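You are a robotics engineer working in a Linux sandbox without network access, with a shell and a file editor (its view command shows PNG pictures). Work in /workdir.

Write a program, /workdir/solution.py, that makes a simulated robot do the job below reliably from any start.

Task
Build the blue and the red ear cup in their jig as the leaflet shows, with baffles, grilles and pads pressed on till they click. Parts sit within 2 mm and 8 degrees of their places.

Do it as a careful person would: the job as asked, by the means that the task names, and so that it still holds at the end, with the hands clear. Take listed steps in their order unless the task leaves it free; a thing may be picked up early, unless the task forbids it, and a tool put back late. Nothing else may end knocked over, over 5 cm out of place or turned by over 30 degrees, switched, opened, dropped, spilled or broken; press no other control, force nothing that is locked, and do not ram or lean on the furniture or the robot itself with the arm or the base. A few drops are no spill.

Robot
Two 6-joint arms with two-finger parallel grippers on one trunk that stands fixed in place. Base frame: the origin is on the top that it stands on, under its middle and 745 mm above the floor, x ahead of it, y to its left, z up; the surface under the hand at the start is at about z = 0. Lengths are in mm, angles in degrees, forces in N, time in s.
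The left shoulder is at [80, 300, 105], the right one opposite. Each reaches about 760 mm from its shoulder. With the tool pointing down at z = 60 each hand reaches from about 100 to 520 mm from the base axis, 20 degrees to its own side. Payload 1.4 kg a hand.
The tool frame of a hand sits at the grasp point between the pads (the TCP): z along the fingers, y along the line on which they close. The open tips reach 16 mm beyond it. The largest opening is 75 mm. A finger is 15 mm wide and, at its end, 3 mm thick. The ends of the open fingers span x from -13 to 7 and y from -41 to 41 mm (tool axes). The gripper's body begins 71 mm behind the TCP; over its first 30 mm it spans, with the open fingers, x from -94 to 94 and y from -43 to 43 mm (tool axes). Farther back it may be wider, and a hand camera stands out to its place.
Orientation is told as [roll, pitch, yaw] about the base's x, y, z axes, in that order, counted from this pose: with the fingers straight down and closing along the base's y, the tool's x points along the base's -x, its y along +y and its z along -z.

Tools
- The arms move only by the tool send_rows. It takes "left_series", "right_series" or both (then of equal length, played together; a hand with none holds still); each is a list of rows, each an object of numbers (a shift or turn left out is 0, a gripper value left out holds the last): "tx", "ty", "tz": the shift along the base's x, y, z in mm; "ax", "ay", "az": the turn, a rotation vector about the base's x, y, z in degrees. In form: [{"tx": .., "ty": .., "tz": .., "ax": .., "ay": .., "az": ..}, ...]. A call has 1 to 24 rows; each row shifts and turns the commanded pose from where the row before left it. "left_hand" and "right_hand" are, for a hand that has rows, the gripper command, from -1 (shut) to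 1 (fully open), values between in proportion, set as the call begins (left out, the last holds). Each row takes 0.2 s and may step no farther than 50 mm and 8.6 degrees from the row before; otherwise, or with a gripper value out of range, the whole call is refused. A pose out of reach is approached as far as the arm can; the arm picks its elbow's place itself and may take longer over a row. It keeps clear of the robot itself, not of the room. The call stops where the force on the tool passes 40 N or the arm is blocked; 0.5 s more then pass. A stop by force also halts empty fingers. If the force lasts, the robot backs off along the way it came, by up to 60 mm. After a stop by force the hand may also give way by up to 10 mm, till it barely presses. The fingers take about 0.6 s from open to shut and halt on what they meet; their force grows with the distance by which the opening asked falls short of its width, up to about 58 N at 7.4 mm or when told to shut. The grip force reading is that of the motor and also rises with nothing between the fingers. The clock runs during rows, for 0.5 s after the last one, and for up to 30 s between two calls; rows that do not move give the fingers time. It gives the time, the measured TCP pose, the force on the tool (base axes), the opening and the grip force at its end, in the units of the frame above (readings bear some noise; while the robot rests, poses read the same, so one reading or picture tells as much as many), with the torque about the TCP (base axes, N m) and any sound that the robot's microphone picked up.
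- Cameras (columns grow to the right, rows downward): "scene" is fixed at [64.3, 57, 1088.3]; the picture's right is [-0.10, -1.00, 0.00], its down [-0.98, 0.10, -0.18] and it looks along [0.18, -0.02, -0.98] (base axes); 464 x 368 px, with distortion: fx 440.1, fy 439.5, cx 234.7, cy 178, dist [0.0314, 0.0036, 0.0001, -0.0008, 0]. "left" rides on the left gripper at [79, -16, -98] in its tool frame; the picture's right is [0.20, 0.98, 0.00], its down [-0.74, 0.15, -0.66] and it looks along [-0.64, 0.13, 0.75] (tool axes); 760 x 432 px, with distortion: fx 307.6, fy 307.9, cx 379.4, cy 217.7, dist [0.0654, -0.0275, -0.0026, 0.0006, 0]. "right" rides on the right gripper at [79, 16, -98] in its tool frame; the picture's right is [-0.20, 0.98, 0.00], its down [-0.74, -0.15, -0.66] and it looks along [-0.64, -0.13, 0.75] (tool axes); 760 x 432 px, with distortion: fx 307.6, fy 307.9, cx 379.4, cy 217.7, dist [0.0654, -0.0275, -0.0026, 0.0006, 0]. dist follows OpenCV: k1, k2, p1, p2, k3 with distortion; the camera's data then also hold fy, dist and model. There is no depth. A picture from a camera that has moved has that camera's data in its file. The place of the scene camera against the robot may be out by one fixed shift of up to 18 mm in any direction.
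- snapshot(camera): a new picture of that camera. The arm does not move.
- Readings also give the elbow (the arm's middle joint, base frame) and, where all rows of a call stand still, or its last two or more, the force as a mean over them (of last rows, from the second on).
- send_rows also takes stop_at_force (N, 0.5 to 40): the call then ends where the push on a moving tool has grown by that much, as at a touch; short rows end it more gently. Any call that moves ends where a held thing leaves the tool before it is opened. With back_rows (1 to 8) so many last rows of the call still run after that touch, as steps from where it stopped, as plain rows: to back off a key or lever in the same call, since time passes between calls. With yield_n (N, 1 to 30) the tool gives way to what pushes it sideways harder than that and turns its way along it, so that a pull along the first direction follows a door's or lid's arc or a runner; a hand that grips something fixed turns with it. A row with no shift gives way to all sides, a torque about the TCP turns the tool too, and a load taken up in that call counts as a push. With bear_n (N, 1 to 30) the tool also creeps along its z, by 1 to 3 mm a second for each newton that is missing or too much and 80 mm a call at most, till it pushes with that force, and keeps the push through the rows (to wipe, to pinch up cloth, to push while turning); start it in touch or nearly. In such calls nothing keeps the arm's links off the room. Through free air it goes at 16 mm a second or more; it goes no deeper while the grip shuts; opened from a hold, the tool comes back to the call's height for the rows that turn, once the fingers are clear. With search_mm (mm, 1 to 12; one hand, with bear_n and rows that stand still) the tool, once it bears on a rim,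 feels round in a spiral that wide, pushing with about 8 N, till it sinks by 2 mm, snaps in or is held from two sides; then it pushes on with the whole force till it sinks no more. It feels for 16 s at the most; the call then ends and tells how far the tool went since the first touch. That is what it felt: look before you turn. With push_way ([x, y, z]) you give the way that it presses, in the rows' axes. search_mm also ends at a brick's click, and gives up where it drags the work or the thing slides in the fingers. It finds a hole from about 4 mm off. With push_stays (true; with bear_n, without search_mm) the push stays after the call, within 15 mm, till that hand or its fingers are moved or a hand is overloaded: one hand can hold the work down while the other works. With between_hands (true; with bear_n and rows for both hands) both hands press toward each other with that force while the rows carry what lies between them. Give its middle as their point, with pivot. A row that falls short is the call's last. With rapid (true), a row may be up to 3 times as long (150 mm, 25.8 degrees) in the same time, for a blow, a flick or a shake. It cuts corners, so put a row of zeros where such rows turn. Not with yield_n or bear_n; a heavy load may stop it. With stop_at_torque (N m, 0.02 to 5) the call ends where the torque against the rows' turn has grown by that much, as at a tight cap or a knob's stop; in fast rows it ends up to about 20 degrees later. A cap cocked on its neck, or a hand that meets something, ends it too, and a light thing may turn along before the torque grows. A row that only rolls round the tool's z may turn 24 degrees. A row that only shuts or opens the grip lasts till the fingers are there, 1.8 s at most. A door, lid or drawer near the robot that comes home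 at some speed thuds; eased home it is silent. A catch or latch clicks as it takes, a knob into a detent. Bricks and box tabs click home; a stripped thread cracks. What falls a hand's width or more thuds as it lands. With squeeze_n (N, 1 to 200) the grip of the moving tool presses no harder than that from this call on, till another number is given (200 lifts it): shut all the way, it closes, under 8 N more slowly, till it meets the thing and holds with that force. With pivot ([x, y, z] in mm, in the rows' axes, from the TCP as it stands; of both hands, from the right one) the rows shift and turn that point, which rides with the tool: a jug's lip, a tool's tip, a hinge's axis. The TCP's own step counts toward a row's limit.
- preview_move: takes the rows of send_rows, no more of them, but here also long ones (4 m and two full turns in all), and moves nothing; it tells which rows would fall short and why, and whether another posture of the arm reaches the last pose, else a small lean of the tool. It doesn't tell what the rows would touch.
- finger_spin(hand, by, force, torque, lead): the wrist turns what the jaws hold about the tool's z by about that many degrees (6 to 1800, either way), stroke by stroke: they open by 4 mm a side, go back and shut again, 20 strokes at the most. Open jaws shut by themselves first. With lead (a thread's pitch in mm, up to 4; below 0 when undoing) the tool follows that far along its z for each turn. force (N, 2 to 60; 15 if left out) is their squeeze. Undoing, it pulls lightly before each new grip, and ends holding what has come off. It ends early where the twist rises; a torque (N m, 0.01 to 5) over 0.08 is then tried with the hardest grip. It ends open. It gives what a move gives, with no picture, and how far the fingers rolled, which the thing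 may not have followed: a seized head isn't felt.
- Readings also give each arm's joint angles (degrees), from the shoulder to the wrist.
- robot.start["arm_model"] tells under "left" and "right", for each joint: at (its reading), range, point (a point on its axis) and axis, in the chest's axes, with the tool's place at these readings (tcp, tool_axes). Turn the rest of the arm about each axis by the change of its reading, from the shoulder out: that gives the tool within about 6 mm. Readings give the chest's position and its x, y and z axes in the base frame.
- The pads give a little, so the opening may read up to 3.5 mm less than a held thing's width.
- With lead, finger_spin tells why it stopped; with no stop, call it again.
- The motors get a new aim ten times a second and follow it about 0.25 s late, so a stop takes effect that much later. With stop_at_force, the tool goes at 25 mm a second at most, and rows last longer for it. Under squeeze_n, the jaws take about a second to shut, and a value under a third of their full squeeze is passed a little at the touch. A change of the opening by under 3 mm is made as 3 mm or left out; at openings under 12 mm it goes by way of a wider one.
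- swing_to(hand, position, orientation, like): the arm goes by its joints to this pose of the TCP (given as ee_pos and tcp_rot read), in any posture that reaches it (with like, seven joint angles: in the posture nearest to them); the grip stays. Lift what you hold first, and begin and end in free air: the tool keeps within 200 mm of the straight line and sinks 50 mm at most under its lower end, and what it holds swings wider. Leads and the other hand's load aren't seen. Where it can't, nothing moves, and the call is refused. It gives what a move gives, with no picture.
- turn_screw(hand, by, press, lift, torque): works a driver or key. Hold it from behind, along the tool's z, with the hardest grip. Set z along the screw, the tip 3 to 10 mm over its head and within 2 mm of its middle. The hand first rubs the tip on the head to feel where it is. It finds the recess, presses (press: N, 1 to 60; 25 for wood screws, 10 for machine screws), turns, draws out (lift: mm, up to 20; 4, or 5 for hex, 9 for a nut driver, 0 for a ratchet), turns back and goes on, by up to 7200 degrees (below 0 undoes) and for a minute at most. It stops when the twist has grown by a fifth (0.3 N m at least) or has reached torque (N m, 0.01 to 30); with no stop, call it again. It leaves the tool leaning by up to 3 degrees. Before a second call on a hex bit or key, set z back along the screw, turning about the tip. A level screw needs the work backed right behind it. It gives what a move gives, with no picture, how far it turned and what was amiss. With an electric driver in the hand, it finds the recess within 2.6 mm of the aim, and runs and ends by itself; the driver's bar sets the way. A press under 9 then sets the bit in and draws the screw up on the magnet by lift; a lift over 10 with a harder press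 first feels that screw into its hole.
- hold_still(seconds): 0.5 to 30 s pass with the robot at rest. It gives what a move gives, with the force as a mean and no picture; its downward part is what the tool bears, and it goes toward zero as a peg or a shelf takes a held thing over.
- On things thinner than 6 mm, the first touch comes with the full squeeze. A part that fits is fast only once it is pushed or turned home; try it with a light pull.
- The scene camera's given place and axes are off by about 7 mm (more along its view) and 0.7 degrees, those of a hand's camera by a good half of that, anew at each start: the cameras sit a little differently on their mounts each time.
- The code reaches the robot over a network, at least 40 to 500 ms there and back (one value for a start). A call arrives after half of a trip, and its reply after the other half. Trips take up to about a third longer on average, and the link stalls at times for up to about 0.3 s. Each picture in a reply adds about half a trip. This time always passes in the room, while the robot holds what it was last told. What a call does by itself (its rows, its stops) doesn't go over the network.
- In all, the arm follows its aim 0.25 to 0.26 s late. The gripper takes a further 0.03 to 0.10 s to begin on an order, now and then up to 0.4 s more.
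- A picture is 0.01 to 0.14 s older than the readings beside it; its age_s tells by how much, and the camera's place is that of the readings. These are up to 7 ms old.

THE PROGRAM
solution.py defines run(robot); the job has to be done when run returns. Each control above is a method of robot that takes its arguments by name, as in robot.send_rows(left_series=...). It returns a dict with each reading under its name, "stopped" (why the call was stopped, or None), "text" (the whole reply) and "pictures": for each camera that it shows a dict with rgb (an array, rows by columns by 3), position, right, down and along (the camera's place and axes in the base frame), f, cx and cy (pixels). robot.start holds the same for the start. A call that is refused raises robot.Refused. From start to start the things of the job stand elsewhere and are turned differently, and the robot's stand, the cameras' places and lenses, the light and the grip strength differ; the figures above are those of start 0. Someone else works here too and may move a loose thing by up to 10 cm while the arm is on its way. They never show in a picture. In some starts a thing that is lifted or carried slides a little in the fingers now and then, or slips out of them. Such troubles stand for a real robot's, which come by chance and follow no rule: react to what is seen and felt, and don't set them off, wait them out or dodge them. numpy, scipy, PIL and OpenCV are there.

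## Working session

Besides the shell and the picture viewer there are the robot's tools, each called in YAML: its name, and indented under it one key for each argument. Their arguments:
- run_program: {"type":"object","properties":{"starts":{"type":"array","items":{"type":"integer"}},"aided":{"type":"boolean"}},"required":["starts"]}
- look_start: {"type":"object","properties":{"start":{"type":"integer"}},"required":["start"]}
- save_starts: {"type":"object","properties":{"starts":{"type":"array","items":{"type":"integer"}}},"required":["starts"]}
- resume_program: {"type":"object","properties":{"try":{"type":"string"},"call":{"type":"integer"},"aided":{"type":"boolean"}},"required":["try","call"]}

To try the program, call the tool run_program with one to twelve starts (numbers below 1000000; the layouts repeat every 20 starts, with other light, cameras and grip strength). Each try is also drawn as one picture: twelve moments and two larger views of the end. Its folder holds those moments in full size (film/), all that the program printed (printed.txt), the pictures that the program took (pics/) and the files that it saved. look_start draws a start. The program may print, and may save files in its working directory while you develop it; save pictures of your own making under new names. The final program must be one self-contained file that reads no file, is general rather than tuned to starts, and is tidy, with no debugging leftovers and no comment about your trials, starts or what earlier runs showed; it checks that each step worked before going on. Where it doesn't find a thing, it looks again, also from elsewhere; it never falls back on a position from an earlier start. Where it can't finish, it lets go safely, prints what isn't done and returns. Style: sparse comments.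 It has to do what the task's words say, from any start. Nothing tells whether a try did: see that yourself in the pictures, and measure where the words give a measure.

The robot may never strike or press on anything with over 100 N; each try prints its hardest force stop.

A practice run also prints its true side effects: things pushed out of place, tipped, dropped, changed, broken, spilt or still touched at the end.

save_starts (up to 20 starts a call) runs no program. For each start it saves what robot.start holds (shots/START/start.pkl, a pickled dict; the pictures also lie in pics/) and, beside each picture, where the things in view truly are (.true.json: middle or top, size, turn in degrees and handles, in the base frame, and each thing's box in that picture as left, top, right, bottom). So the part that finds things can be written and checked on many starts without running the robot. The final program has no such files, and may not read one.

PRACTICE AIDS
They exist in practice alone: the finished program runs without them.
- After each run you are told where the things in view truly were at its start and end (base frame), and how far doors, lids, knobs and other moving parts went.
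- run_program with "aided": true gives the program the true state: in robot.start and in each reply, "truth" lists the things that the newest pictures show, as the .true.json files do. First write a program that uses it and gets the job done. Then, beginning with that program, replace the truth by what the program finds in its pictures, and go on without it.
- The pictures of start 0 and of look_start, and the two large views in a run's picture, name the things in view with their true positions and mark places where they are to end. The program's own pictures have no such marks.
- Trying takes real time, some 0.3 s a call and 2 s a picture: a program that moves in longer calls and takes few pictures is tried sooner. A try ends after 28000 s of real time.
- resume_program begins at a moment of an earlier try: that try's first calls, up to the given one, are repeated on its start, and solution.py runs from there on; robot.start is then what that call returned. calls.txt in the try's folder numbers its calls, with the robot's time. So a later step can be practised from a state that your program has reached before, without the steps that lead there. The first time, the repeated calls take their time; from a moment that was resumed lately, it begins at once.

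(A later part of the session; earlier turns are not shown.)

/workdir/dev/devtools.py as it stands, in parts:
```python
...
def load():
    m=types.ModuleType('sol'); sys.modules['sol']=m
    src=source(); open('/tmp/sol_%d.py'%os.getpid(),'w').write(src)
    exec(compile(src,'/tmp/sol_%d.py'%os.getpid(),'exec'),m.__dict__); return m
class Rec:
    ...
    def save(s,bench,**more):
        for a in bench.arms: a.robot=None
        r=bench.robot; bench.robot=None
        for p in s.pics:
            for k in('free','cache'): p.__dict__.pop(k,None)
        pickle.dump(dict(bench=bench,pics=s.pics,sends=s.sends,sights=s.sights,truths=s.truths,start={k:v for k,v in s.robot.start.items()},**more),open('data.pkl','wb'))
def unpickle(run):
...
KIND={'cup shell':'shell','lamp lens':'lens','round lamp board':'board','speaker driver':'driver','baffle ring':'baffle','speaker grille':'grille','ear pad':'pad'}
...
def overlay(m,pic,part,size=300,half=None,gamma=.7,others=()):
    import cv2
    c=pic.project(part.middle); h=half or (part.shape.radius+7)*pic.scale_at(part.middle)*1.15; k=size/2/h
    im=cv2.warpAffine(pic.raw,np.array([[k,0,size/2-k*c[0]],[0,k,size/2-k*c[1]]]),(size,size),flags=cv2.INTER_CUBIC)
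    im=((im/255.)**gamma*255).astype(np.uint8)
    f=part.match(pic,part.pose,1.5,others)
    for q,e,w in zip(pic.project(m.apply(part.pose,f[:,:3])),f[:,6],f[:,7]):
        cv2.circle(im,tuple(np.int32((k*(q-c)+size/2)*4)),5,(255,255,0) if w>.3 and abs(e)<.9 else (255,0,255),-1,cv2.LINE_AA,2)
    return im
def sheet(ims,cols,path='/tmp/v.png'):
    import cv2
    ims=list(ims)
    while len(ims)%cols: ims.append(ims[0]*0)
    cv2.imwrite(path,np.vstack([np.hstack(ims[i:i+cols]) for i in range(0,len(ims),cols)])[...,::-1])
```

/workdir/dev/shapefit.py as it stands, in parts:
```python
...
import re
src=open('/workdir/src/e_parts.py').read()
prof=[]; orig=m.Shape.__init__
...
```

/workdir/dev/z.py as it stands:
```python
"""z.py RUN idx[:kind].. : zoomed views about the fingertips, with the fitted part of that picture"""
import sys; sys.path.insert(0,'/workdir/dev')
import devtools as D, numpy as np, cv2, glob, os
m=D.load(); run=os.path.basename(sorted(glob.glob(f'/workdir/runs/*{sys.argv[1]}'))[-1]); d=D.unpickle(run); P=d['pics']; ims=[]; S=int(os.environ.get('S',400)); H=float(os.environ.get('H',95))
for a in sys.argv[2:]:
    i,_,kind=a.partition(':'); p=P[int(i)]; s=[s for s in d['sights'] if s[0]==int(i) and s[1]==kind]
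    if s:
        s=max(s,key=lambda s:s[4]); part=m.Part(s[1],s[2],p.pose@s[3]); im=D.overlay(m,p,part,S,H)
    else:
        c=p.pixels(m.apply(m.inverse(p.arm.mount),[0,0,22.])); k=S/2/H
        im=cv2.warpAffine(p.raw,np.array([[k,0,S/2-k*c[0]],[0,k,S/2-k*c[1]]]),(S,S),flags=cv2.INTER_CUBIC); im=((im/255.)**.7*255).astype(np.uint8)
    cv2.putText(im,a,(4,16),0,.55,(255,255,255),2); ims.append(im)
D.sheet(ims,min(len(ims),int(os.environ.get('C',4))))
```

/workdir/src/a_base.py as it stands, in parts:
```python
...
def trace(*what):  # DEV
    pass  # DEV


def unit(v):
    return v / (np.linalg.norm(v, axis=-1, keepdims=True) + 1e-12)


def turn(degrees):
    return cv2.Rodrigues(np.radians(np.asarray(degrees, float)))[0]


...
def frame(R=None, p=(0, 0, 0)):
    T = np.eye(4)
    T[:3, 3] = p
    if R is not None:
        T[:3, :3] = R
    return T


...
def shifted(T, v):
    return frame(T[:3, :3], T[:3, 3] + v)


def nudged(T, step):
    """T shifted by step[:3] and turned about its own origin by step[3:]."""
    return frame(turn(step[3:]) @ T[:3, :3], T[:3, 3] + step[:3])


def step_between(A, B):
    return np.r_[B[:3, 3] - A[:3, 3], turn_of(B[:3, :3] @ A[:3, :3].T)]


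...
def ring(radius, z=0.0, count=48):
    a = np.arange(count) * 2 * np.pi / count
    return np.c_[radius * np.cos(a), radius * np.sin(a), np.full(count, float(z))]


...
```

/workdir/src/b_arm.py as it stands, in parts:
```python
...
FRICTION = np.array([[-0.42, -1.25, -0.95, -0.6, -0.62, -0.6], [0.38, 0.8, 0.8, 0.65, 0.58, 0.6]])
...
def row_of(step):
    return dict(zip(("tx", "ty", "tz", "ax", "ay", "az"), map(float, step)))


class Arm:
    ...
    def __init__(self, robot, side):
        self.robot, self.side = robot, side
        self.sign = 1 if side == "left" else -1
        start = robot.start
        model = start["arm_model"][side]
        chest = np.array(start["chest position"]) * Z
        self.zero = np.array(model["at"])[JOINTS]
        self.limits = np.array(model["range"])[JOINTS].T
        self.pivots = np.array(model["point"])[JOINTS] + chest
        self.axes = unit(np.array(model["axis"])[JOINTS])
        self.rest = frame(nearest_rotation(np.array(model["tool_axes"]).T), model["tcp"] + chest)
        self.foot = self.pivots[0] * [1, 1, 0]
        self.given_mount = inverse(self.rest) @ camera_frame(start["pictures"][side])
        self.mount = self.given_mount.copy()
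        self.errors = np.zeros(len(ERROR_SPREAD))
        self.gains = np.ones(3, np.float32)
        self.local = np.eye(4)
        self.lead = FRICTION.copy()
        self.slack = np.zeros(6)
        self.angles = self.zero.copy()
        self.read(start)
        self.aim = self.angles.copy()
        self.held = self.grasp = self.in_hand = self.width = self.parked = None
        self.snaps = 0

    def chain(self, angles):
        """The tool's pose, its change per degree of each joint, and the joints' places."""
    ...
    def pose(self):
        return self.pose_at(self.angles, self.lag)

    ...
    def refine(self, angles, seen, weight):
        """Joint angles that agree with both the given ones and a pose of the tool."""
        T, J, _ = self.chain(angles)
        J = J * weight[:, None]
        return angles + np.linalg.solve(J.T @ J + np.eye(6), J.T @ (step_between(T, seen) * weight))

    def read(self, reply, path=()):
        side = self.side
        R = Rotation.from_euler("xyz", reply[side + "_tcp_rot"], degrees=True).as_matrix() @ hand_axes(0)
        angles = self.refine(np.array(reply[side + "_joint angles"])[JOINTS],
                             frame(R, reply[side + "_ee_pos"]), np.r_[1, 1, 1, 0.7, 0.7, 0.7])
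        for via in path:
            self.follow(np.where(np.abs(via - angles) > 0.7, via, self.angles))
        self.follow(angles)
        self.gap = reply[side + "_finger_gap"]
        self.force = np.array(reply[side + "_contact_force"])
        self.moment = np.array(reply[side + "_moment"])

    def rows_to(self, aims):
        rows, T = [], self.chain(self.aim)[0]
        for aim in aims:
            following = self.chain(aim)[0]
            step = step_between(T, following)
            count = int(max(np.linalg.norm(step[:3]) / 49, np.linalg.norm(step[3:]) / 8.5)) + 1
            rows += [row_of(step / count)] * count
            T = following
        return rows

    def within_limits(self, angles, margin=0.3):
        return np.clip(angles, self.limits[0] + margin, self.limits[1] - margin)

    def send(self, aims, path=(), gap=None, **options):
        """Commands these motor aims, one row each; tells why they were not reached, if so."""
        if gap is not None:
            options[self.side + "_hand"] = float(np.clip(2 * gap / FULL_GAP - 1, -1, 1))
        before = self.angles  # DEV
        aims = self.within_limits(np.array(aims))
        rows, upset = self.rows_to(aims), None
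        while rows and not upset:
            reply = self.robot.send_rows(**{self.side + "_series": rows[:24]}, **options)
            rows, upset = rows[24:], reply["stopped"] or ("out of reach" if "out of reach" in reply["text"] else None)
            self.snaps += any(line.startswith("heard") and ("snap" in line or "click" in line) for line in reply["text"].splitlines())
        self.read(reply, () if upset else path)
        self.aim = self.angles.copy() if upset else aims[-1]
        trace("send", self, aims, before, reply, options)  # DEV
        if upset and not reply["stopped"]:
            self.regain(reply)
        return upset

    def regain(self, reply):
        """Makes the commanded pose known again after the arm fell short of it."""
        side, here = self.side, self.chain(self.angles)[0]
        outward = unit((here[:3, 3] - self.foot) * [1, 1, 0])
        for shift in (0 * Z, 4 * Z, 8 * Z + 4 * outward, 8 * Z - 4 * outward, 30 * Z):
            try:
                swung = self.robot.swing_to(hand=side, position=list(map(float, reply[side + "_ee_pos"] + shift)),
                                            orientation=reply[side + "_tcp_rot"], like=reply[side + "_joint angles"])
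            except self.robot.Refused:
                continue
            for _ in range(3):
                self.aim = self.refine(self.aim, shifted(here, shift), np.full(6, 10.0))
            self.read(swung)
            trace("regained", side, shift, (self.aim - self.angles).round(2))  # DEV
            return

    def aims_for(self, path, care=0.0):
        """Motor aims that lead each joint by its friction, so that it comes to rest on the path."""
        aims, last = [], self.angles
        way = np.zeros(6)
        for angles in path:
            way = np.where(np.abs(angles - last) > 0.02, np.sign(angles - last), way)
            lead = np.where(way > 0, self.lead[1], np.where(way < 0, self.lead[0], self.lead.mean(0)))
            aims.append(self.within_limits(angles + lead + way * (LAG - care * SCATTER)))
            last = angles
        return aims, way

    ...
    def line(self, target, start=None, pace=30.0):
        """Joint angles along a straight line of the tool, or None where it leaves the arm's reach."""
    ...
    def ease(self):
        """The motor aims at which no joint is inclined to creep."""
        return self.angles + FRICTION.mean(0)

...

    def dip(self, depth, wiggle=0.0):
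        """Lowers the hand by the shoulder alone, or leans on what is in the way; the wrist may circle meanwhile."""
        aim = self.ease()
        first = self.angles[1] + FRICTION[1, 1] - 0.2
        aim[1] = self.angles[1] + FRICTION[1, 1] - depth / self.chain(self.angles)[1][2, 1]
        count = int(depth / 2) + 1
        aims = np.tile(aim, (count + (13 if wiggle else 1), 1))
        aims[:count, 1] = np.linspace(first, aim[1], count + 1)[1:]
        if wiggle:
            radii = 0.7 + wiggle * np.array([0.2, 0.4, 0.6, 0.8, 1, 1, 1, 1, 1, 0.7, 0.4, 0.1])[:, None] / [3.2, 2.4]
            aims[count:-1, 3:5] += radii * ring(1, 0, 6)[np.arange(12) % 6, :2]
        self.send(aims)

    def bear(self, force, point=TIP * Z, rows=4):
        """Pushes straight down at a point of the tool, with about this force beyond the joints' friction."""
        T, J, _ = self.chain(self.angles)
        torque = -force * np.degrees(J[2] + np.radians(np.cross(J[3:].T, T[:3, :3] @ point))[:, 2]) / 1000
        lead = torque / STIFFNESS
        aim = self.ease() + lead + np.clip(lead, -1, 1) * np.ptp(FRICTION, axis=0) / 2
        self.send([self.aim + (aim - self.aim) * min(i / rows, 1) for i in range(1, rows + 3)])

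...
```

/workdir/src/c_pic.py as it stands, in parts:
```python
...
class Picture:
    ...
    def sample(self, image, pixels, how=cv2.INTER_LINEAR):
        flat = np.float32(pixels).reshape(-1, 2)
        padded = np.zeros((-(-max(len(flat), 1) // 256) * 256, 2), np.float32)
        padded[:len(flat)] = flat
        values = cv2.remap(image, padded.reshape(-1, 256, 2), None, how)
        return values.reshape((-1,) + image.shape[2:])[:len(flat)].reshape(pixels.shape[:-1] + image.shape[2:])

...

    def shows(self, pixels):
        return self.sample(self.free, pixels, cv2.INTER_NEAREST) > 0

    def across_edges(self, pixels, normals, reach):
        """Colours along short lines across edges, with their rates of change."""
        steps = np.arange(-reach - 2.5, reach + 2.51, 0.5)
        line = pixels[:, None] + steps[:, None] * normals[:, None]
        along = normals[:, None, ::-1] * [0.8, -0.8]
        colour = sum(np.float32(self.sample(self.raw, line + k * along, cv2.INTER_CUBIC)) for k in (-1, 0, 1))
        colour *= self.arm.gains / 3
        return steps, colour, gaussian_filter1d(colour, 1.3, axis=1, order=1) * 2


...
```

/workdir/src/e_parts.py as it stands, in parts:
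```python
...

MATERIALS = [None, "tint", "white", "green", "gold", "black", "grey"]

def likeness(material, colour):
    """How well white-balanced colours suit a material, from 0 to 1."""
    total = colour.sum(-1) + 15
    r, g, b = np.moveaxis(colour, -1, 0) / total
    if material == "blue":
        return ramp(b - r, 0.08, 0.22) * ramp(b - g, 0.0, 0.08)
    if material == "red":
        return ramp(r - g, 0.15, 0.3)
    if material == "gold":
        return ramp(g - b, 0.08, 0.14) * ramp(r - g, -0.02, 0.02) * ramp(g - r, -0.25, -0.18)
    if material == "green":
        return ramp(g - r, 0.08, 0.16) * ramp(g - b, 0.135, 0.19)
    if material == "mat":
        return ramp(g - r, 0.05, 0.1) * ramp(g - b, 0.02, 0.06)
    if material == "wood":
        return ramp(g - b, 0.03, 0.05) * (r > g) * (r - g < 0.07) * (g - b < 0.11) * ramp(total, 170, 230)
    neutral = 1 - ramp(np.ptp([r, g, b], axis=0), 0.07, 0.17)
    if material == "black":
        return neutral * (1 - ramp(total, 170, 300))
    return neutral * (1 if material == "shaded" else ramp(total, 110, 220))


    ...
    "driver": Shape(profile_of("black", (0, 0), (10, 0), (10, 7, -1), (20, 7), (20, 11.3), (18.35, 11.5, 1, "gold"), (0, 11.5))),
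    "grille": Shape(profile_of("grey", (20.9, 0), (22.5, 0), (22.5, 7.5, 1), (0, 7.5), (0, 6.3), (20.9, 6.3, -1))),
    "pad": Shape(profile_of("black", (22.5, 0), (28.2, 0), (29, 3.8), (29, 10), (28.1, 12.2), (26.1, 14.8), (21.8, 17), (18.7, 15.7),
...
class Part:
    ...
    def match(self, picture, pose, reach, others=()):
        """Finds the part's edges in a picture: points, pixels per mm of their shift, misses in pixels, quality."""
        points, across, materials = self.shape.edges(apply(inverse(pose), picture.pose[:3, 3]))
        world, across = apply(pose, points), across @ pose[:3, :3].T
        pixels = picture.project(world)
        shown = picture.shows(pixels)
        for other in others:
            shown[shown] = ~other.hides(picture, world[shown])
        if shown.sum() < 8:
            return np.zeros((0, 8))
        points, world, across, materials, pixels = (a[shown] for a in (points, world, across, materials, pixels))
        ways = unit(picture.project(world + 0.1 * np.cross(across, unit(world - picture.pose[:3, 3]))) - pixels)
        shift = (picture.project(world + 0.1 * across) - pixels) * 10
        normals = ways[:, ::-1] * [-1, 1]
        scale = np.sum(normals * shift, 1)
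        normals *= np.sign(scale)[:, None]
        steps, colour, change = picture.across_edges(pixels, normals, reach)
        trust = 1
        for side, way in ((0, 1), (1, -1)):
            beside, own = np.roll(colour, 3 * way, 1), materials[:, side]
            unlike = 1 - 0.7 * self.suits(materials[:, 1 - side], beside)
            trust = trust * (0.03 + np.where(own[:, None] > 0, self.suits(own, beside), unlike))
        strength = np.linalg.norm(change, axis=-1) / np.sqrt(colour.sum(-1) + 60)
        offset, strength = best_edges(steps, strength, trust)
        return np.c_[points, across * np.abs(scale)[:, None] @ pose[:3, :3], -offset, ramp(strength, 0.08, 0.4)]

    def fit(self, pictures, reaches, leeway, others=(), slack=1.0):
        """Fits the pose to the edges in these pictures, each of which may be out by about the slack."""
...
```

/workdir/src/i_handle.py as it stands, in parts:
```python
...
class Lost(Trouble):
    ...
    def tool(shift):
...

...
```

```bash
cd /workdir; cp -r src /tmp/src_ctx5; python - <<'E'
import re
p='src/b_arm.py'; s=open(p).read()
s=s.replace('''        self.aim = self.angles.copy()
        self.held = self.grasp = self.in_hand = self.width = self.parked = None
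''','''        self.aim = self.angles.copy()
        self.commanded, self.unsure = self.chain(self.aim)[0], False
        self.held = self.in_hand = self.width = self.parked = None
''')
s=s.replace('''        side = self.side
        R = Rotation.from_euler''','''        side, self.reply = self.side, reply
        R = Rotation.from_euler''')
a=s.index('    def rows_to'); b=s.index('    def within_limits')
s=s[:a]+'''    def rows_to(self, aims):
        """Rows that lead the commanded pose through these aims; the robot counts shifts in tenths of a millimetre."""
        rows = []
        for aim in aims:
            following = self.chain(aim)[0]
            step = step_between(self.commanded, following)
            for left in range(int(max(np.linalg.norm(step[:3]) / 49, np.linalg.norm(step[3:]) / 8.5)) + 1, 0, -1):
                step = step_between(self.commanded, following) / left
                step = np.r_[step[:3].round(1), step[3:].round(2)]
                self.commanded = nudged(self.commanded, step)
                rows.append(row_of(step))
        return rows

'''+s[b:]
a=s.index('        self.read(reply, () if upset else path)'); b=s.index('    def aims_for')
s=s[:a]+'''        self.read(reply, () if upset else path)
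        self.aim = aims[-1]
        trace("send", self, aims, before, reply, options)  # DEV
        if upset:
            self.aim, self.commanded, self.unsure = self.angles.copy(), self.chain(self.angles)[0], True
            if not reply["stopped"]:
                self.regain()
        return upset

    def regain(self):
        """Makes the commanded pose known again after the arm fell short of it."""
        side, reply, here = self.side, self.reply, self.chain(self.angles)[0]
        outward = unit((here[:3, 3] - self.foot) * [1, 1, 0])
        for shift in (0 * Z, 4 * Z, 8 * Z + 4 * outward, 8 * Z - 4 * outward, 30 * Z):
            try:
                swung = self.robot.swing_to(hand=side, position=list(map(float, reply[side + "_ee_pos"] + shift)),
                                            orientation=reply[side + "_tcp_rot"], like=reply[side + "_joint angles"])
            except self.robot.Refused:
                continue
            self.aim, self.commanded, self.unsure = self.angles, shifted(here, shift), False
            for _ in range(3):
                self.aim = self.refine(self.aim, self.commanded, np.full(6, 10.0))
            self.read(swung)
            trace("regained", side, shift, (self.aim - self.angles).round(2))  # DEV
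            return

'''+s[b:]
a=s.index('    def dip('); b=s.index('    def bear(')
s=s[:a]+'''    def dip(self, depth):
        """Lowers the hand by the shoulder alone, or leans on what is in the way; tells how far it sank."""
        aim, before = self.ease(), self.pose[2, 3]
        first = self.angles[1] + FRICTION[1, 1] - 0.2
        aim[1] = self.angles[1] + FRICTION[1, 1] - depth / self.chain(self.angles)[1][2, 1]
        count = int(depth / 2) + 1
        aims = np.tile(aim, (count + 1, 1))
        aims[:count, 1] = np.linspace(first, aim[1], count + 1)[1:]
        self.send(aims)
        return before - self.pose[2, 3]

    def sink(self, depth):
        """Lowers the hand till it rests on something, which should be within about this depth; False if it never does."""
        for _ in range(7):
            sunk = self.dip(max(depth, 4.0))
            trace("dipped", round(sunk, 2), self.force)  # DEV
            depth -= sunk
            if sunk < 0.5 or depth < -6:
                break
        return sunk < 0.5

'''+s[b:]
open(p,'w').write(s)
E
python dev/z.py 020_start21 184:grille 189:grille 204:grille 208:grille 157:driver 160:driver 67:lens 110:board; grep -n "sight grille" runs/020_start21/log.txt | head -20 | cut -c1-160
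```

```text
1690:  sight grille pic 129 agr 0.00 at [317.2 266.2  15.9] tilt 2.8 moved [0. 0. 0.] TRUE [317.0, 265.0, 16.0] t0 y-90.0
1922:  sight grille pic 145 agr 0.86 at [ 316.6 -437.8   12.3] tilt 3.1 moved [-1.7 -2.  -0.2] TRUE [317.0, -435.0, 16.0] t0 y-90.0
2388:  sight grille pic 172 agr 0.60 at [317.6 265.2  15. ] tilt 3.2 moved [ 0.2 -1.1 -0.8] TRUE [317.0, 265.0, 16.0] t0 y-90.0
2391:  sight grille pic 173 agr 0.52 at [318.  265.5  15. ] tilt 2.6 moved [ 0.5  0.3 -0. ] TRUE [317.0, 265.0, 16.0] t0 y-90.0
2403:  sight grille pic 174 agr 0.46 at [319.  265.6  38.7] tilt 2.6 moved [0.2 0.2 0.2] TRUE [318.0, 265.0, 39.0] t0 y-90.0
2404:  sight grille pic 174 agr 0.79 at [319.2 265.7  38.3] tilt 1.0 moved [ 0.6  0.2 -0.3] TRUE [318.0, 265.0, 39.0] t0 y-90.0
2405:  sight grille pic 174 agr 0.82 at [319.4 265.7  38.1] tilt 1.4 moved [ 0.3  0.4 -0.6] TRUE [318.0, 265.0, 39.0] t0 y-90.0
2406:  sight grille pic 174 agr 0.55 at [317.8 265.   37.8] tilt 11.1 moved [-1.1 -0.6 -0.7] TRUE [318.0, 265.0, 39.0] t0 y-90.0
2407:  sight grille pic 174 agr 0.43 at [318.7 265.5  38.8] tilt 19.7 moved [ 0.3 -0.   0.1] TRUE [318.0, 265.0, 39.0] t0 y-90.0
2408:  sight grille pic 174 agr 0.47 at [320.  264.9  38.2] tilt 23.4 moved [ 0.9 -0.6 -0.2] TRUE [318.0, 265.0, 39.0] t0 y-90.0
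2415:  sight grille pic 175 agr 0.88 at [293.  -35.7  70.7] tilt 0.5 moved [ 0.  -0.1 -0.1] TRUE [292.0, -36.0, 72.0] t1 y-130.0
2416:  sight grille pic 175 agr 0.87 at [293.1 -35.8  70.6] tilt 0.5 moved [ 0.1 -0.1 -0.2] TRUE [292.0, -36.0, 72.0] t1 y-130.0
2426:  sight grille pic 176 agr 0.71 at [298.6 -30.8  49.8] tilt 0.2 moved [ 0.1  0.  -0. ] TRUE [298.0, -31.0, 51.0] t0 y-130.0
2427:  sight grille pic 176 agr 0.67 at [298.9 -30.8  50.3] tilt 2.3 moved [0.2 0.1 0.4] TRUE [298.0, -31.0, 51.0] t0 y-130.0
2439:  sight grille pic 177 agr 0.75 at [296.5 -33.1  49.3] tilt 0.7 moved [0. 0. 0.] TRUE [296.0, -33.0, 50.0] t1 y-129.0
2440:  sight grille pic 177 agr 0.65 at [296.9 -33.1  49.6] tilt 2.7 moved [0.2 0.1 0.4] TRUE [296.0, -33.0, 50.0] t1 y-129.0
2450:  sight grille pic 178 agr 0.71 at [296.5 -32.2  46.7] tilt 0.8 moved [ 0.  0. -0.] TRUE [295.0, -32.0, 48.0] t1 y-130.0
2451:  sight grille pic 178 agr 0.62 at [297.1 -32.7  46.4] tilt 2.4 moved [ 0.6 -0.4 -0.2] TRUE [295.0, -32.0, 48.0] t1 y-130.0
2462:  sight grille pic 179 agr 0.41 at [297.6 -32.   41.5] tilt 1.0 moved [ 0.9 -0.1 -0. ] TRUE [296.0, -32.0, 43.0] t1 y-130.0
2463:  sight grille pic 179 agr 0.52 at [299.  -33.4  40.7] tilt 6.1 moved [ 2.1 -1.2 -0.7] TRUE [296.0, -32.0, 43.0] t1 y-130.0
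```

View /tmp/v.png

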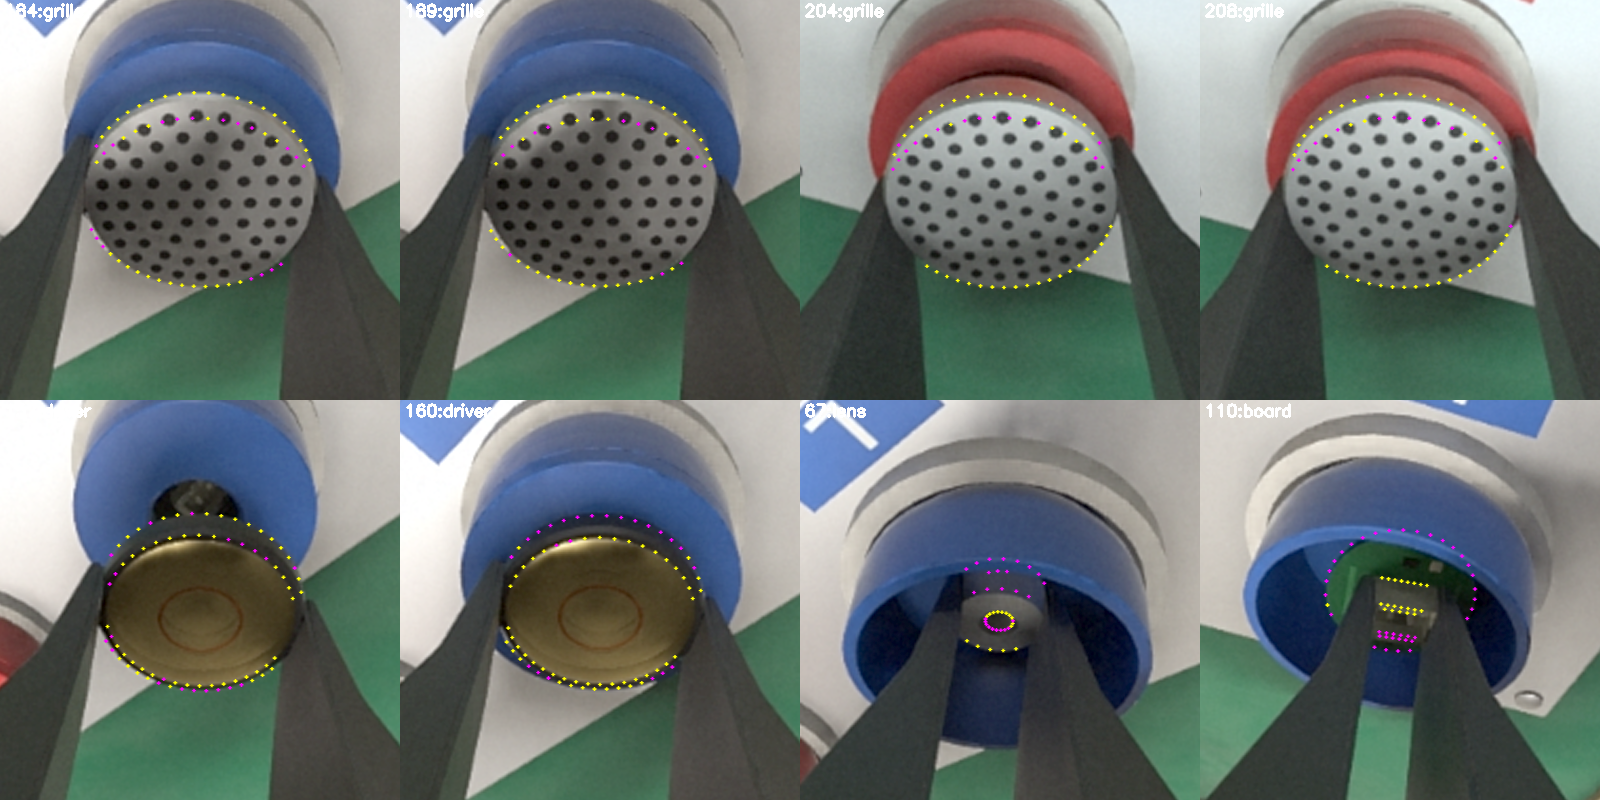

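```bash
cd /workdir; python - <<'E'
p='src/a_base.py'; s=open(p).read()
s=s.replace('import cv2\n','from functools import cached_property\n\nimport cv2\n')
open(p,'w').write(s)
p='src/c_pic.py'; s=open(p).read()
s=s.replace('''    def shows(self, pixels):''','''    @cached_property
    def unspeckled(self):
        """The picture with small dark spots filled in; thin dark lines stay."""
        strokes = [cv2.line(np.zeros((19, 19), np.uint8), (9 - x, 9 - y), (9 + x, 9 + y), 1)
                   for x, y, _ in np.rint(ring(9, 0, 16)[:8]).astype(int).tolist()]
        return np.min([cv2.morphologyEx(self.raw, cv2.MORPH_CLOSE, stroke) for stroke in strokes], 0)

    def shows(self, pixels):''')
s=s.replace('def across_edges(self, pixels, normals, reach):','def across_edges(self, pixels, normals, reach, perforated=False):')
s=s.replace('''        colour = sum(np.float32(self.sample(self.raw, line''','''        image = self.unspeckled if perforated else self.raw
        colour = sum(np.float32(self.sample(image, line''')
open(p,'w').write(s)
p='src/e_parts.py'; s=open(p).read()
s=s.replace('"black", "grey"]','"black", "grey", "mirror"]')
s=s.replace('''    if material == "blue":''','''    if material == "mirror":
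        return np.full(total.shape, 0.7)
    if material == "blue":''')
s=s.replace('(20.9, 0), (22.5, 0), (22.5, 7.5, 1)','(20.9, 0, 0, "mirror"), (22.5, 0, 0, "mirror"), (22.5, 7.5, 1)')
s=s.replace('picture.across_edges(pixels, normals, reach)','picture.across_edges(pixels, normals, reach, self.kind == "grille")')
open(p,'w').write(s)
p='dev/devtools.py'; s=open(p).read()
s=s.replace("for k in('free','cache')","for k in('free','cache','unspeckled')").replace("for a in bench.arms: a.robot=None","for a in bench.arms: a.robot=a.reply=None")
open(p,'w').write(s)
E
cat > dev/refit.py <<'E'
"""refit.py RUN kind idx..: wide refits from the truth-like pose"""
import sys; sys.path.insert(0,'/workdir/dev')
import devtools as D, numpy as np, cv2, glob, os, time
np.set_printoptions(precision=1,suppress=True,linewidth=200)
m=D.load(); run=os.path.basename(sorted(glob.glob(f'/workdir/runs/*{sys.argv[1]}'))[-1]); d=D.unpickle(run); P=d['pics']; kind=sys.argv[2]; ims=[]
for i in map(int,sys.argv[3:]):
    p=P[i]; s=max([s for s in d['sights'] if s[0]==i and s[1]==kind],key=lambda s:s[4]); part=m.Part(kind,s[2],p.pose@s[3])
    t=min([t for t in d['truths'][i] if D.KIND.get(t['name'])==kind],key=lambda t:np.linalg.norm(t['centre']-part.middle))
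    best=None; out=[]
    for sw in(0,-12,12):
        part.pose=m.frame(m.turn(p.tool[:3,1]*sw)@m.turn([0,0,t['yaw']]),np.array(t['centre'])-[0,0,part.shape.height/2])
        part.fit([p],(5,3,2,1,.7),[3,3,3,6,6,6],(),.01); out.append(f'{part.agreement:.2f} {part.middle-t["centre"]} t{part.tilt:.1f}')
        if best is None or part.agreement>best[0]: best=(part.agreement,part.pose)
    print(i,'T',t['tilt'],' | '.join(out)); part.pose=best[1]; ims.append(D.overlay(m,p,part,300))
D.sheet(ims,min(len(ims),5))
E
python dev/refit.py 020_start21 grille 172 173 174 175 177 179 184 189 204 208
```

```text
172 T 0 0.56 [ 0.9  0.5 -1.8] t4.1 | 0.47 [-0.4  0.3 -2. ] t8.2 | 0.38 [ 2.6  0.2 -2.1] t9.1
173 T 0 0.60 [ 1.2  0.5 -2.1] t1.0 | 0.50 [-0.3  0.6 -2.2] t8.0 | 0.56 [ 1.6  0.3 -1.9] t2.0
174 T 0 0.77 [ 1.2  0.6 -0.7] t1.1 | 0.61 [-0.3  0.6 -1.2] t9.0 | 0.58 [0.2 0.6 1.4] t3.2
175 T 1 0.92 [ 1.   0.3 -1.2] t0.1 | 0.71 [-0.1  1.1 -2. ] t8.5 | 0.75 [0.6 0.9 0.4] t3.5
177 T 1 0.94 [ 0.4 -0.1 -0.6] t0.6 | 0.72 [-0.5  0.4 -1.7] t8.9 | 0.71 [-0.2  0.5  1.3] t4.2
179 T 1 0.62 [ 0.6  0.4 -0.9] t1.1 | 0.40 [ 1.7 -0.3  1.1] t9.4 | 0.62 [ 2.  -1.  -0.2] t9.9
184 T 5 0.68 [1.2 0.2 0.3] t4.4 | 0.71 [ 1.5  0.  -0.1] t5.0 | 0.61 [ 2.7 -0.8  1.4] t4.5
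189 T 6 0.55 [ 1.3  0.9 -0.5] t4.7 | 0.71 [ 0.9  0.9 -0.8] t6.4 | 0.68 [ 2.  -0.1  0.5] t3.5
204 T 4 0.86 [-0.   1.3  0.9] t0.4 | 0.94 [ 0.7  1.6 -0.6] t4.0 | 0.87 [-0.3  1.2  1.2] t0.6
208 T 3 0.91 [0.4 1.8 0.7] t1.2 | 0.59 [-0.   2.1 -1.2] t7.2 | 0.87 [0.3 1.7 0.9] t1.9
```

View /tmp/v.png

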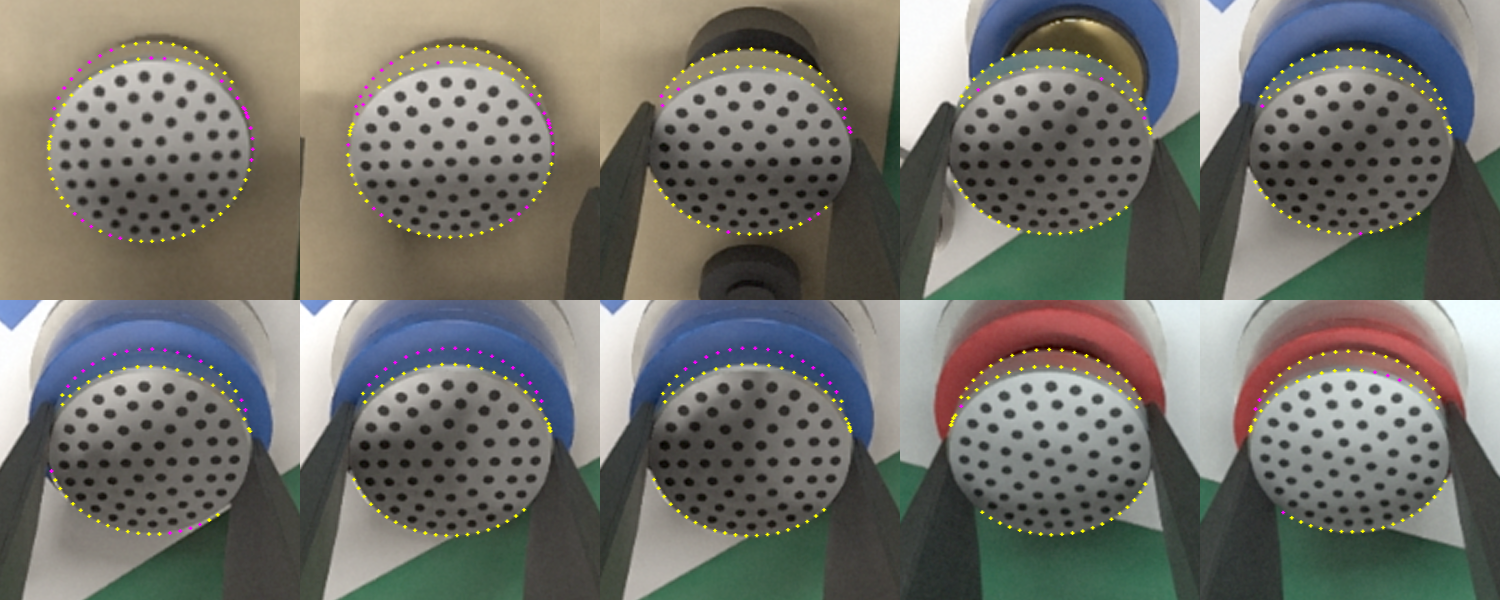

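```bash
cd /workdir; cat dev/shapefit.py; H=95 S=750 C=2 python dev/z.py 020_start21 175 156
```

```text
"""joint refinement of a profile and the poses"""
import sys; sys.path.insert(0,'/workdir/dev')
import devtools as D, numpy as np, pickle, glob, cv2
np.set_printoptions(precision=2,suppress=True,linewidth=200)
m=D.load(); kind=sys.argv[1]; S=m.SHAPES[kind]
views=[]
for run in ['014_start21']+sys.argv[2:]:
    d=D.unpickle(run)
    for k,p,pose in d.get('shots',[]):
        if k==kind and k!='board':
            best=max((m.Part(k,'blue',m.shifted(pose,v)).fit([p],(5,3,2,1,1),[8,8,8,3,3,3],slack=.01) for v in np.r_[np.eye(3)*4,-np.eye(3)*4]),key=lambda q:q.agreement)
            print('shot',p.index,round(best.agreement,2),m.step_between(pose,best.pose)); views.append([p,best,3.])
    for i,k,c,s,ag in d['sights']:
        if k==kind and ag>.3: p=d['pics'][i]; views.append([p,m.Part(k,c,p.pose@s),1.])
nshow=len(views)
for f in sorted(glob.glob('/tmp/marks_*.pkl')):
    b,parts,res,P=pickle.load(open(f,'rb'))
    L=[(P[i],m.Part(kind,parts[ip].colour,P[i].pose@s)) for ip,i,sh,s in res if parts[ip].kind==kind and sh>.35]
    L=sorted(L,key=lambda a:-a[0].scale_at(a[1].middle))[:7]
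    views+=[[p,q,.5] for p,q in L]; del b,P
import re
src=open('/workdir/src/e_parts.py').read()
prof=[]; orig=m.Shape.__init__
def grab(self,profile,block=None): self.profile=profile; orig(self,profile,block)
m.Shape.__init__=grab
ns=dict(m.__dict__); exec(src[src.index('SHAPES = {'):src.index('class Part:')],ns); S=ns['SHAPES'][kind]
C0=S.corners.copy(); n=len(C0)
sig=np.full((n,2),1.0); sig[C0[:,0]==0,0]=1e-3; sig[C0[:,0]==C0[:,0].max(),0]=.03; sig[C0[:,1]==0,1]=1e-2; sig[C0[:,1]==C0[:,1].max(),1]=.05
for it in range(4):
    A=np.diag(1/sig.ravel()**2); b=-A@(S.corners-C0).ravel(); ag=[]
    for i in range(n):
        j=(i+1)%n
        for c in(0,1):
            if C0[i,c]==C0[j,c]:
                v=np.zeros(2*n); v[2*i+c]=30; v[2*j+c]=-30; A+=np.outer(v,v); b-=v*(v@S.corners.ravel())
    for p,q,w in views:
        q.shape=S; q.fit([p],(1.5,1),[4,4,2,1,1,3] if w<3 else [4,4,4,2,2,2],slack=.01); ag.append(q.agreement)
        f=q.match(p,q.pose,max(1.6,(1.8-.3*it)*p.scale_at(q.middle)))
        if len(f)<20: continue
        pts,sl,miss,ql=f[:,:3],f[:,3:6],f[:,6],f[:,7]
        rz=np.c_[np.hypot(*pts[:,:2].T),pts[:,2]]; off=rz[:,None]-S.corners
        al=np.clip((off*S.faces).sum(-1)/(S.faces**2).sum(-1),0,1); dd=np.linalg.norm(off-al[...,None]*S.faces,axis=-1); k=dd.argmin(1); t=al[np.arange(len(k)),k]; ok=dd.min(1)<.05
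        g=np.c_[(sl[:,:2]*m.unit(pts[:,:2])).sum(1),sl[:,2]]*ok[:,None]; Js=np.zeros((len(k),n,2))
        Js[np.arange(len(k)),k]+=g*(1-t)[:,None]; Js[np.arange(len(k)),(k+1)%n]+=g*t[:,None]; Js=Js.reshape(len(k),-1)
        Jp=np.c_[sl,np.radians(np.cross(pts,sl))]; W=w*ql/(1+(miss/(1.6-.25*it))**2)**2/.6**2
        H=Jp.T@(Jp*W[:,None])+np.diag(1/np.array([4,4,2,1,1,3.])**2); B=Js.T@(Jp*W[:,None]); Hi=np.linalg.inv(H)
        A+=Js.T@(Js*W[:,None])-B@Hi@B.T; b-=Js.T@(W*miss)-B@Hi@(Jp.T@(W*miss))
    C=S.corners+np.linalg.solve(A,b).reshape(-1,2); C[:,0]=np.maximum(C[:,0],0)*(C0[:,0]>0); sd=np.sqrt(np.diag(np.linalg.inv(A))).reshape(-1,2)
    S=m.Shape([(c[0],c[1])+tuple(p[2:]) for c,p in zip(C,S.profile)],S.block); print(it,len(views),np.mean(ag).round(3))
for c0,c,s in zip(C0,C,sd): print(c0,'->',c,'+-',s)
ims=[]
for p,q,w in (views[:nshow]+views[nshow::7])[:8]: q.shape=S; ims.append(D.overlay(m,p,q,330,gamma=.6))
D.sheet(ims,8,f'/tmp/sf_{kind}.png')
```

View /tmp/v.png

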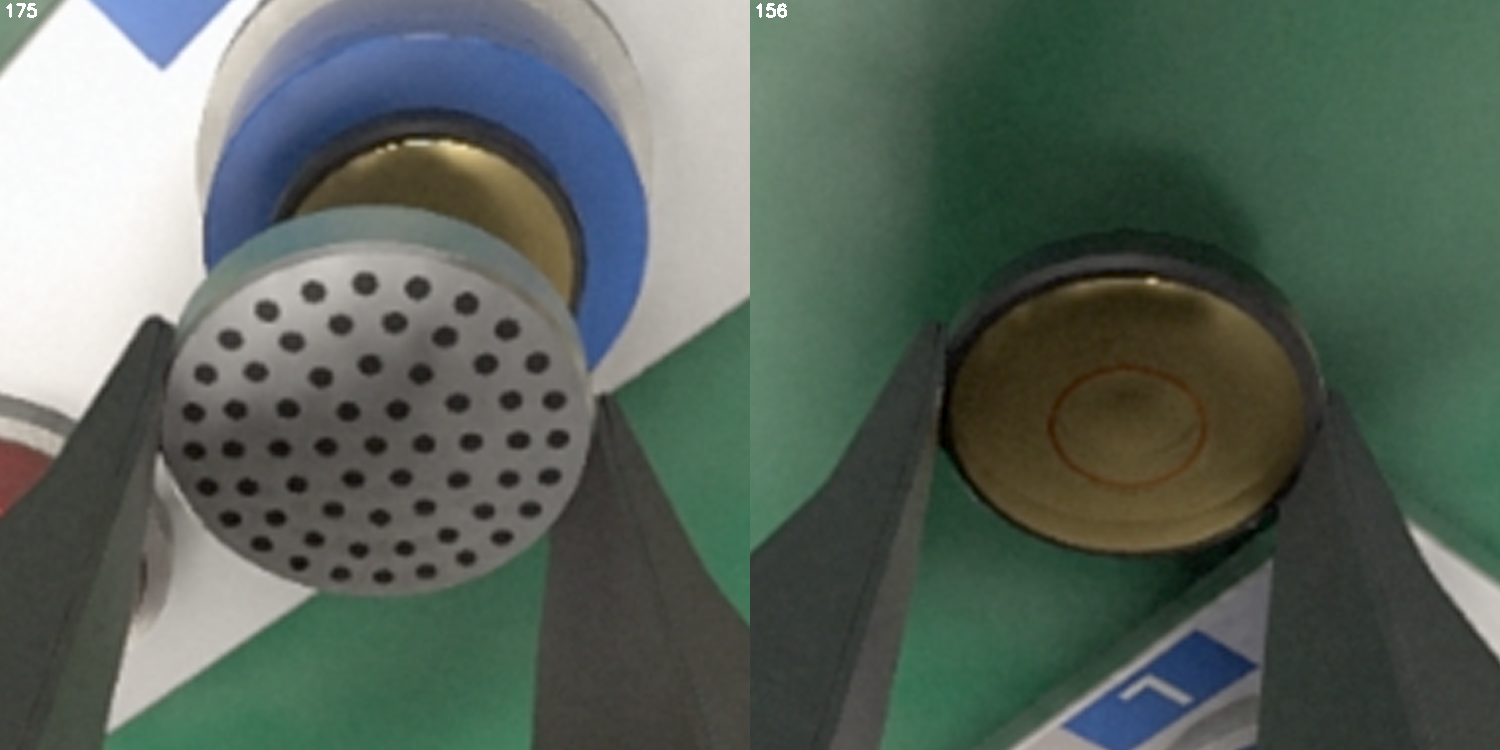

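```bash
cd /workdir; python - <<'E'
p='src/e_parts.py'; s=open(p).read()
s=s.replace('(22.5, 0, 0, "mirror"), (22.5, 7.5, 1), (0, 7.5)','(22.5, 0, 0, "mirror"), (22.5, 6.6, 1), (21.6, 7.5), (0, 7.5)')
open(p,'w').write(s)
p='dev/shapefit.py'; s=open(p).read()
s=s.replace("for run in ['014_start21']+sys.argv[2:]:","for run in sys.argv[2:]:").replace("if k==kind and ag>.3: p=","if k==kind and ag>.55 and i not in [v[0].index for v in views] and ag==max(t[4] for t in d['sights'] if t[0]==i and t[1]==k) and len(views)<45: p=")
open(p,'w').write(s)
E
ls /tmp/marks_* ; timeout 280 python dev/shapefit.py grille 020_start21; timeout 280 python dev/shapefit.py driver 020_start21 020_start22
```

```text
/tmp/marks_011_start0.pkl
/tmp/marks_012_start21.pkl
/tmp/marks_012_start22.pkl
/tmp/marks_012_start23.pkl
/tmp/marks_012_start26.pkl
/tmp/marks_012_start35.pkl
0 71 0.686
1 71 0.702
2 71 0.705
3 71 0.707
[20.9  0. ] -> [20.9 -0. ] +- [0.71 0.01]
[22.5  0. ] -> [22.53 -0.  ] +- [0.02 0.01]
[22.5  6.6] -> [22.44  6.8 ] +- [0.02 0.05]
[21.6  7.5] -> [21.9   7.53] +- [0.07 0.04]
[0.  7.5] -> [0.   7.52] +- [0.   0.04]
[0.  6.3] -> [0.  6.3] +- [0.   0.71]
[20.9  6.3] -> [20.9  6.3] +- [0.71 0.71]
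0 87 0.686
1 87 0.695
2 87 0.698
3 87 0.693
[0. 0.] -> [0. 0.] +- [0.   0.01]
[10.  0.] -> [10.  0.] +- [0.71 0.01]
[10.  7.] -> [10.    6.36] +- [0.71 0.08]
[20.  7.] -> [19.97  6.36] +- [0.02 0.08]
[20.  11.3] -> [20.01 10.86] +- [0.02 0.06]
[18.35 11.5 ] -> [18.26 11.5 ] +- [0.02 0.04]
[ 0.  11.5] -> [ 0.  11.5] +- [0.   0.04]
```

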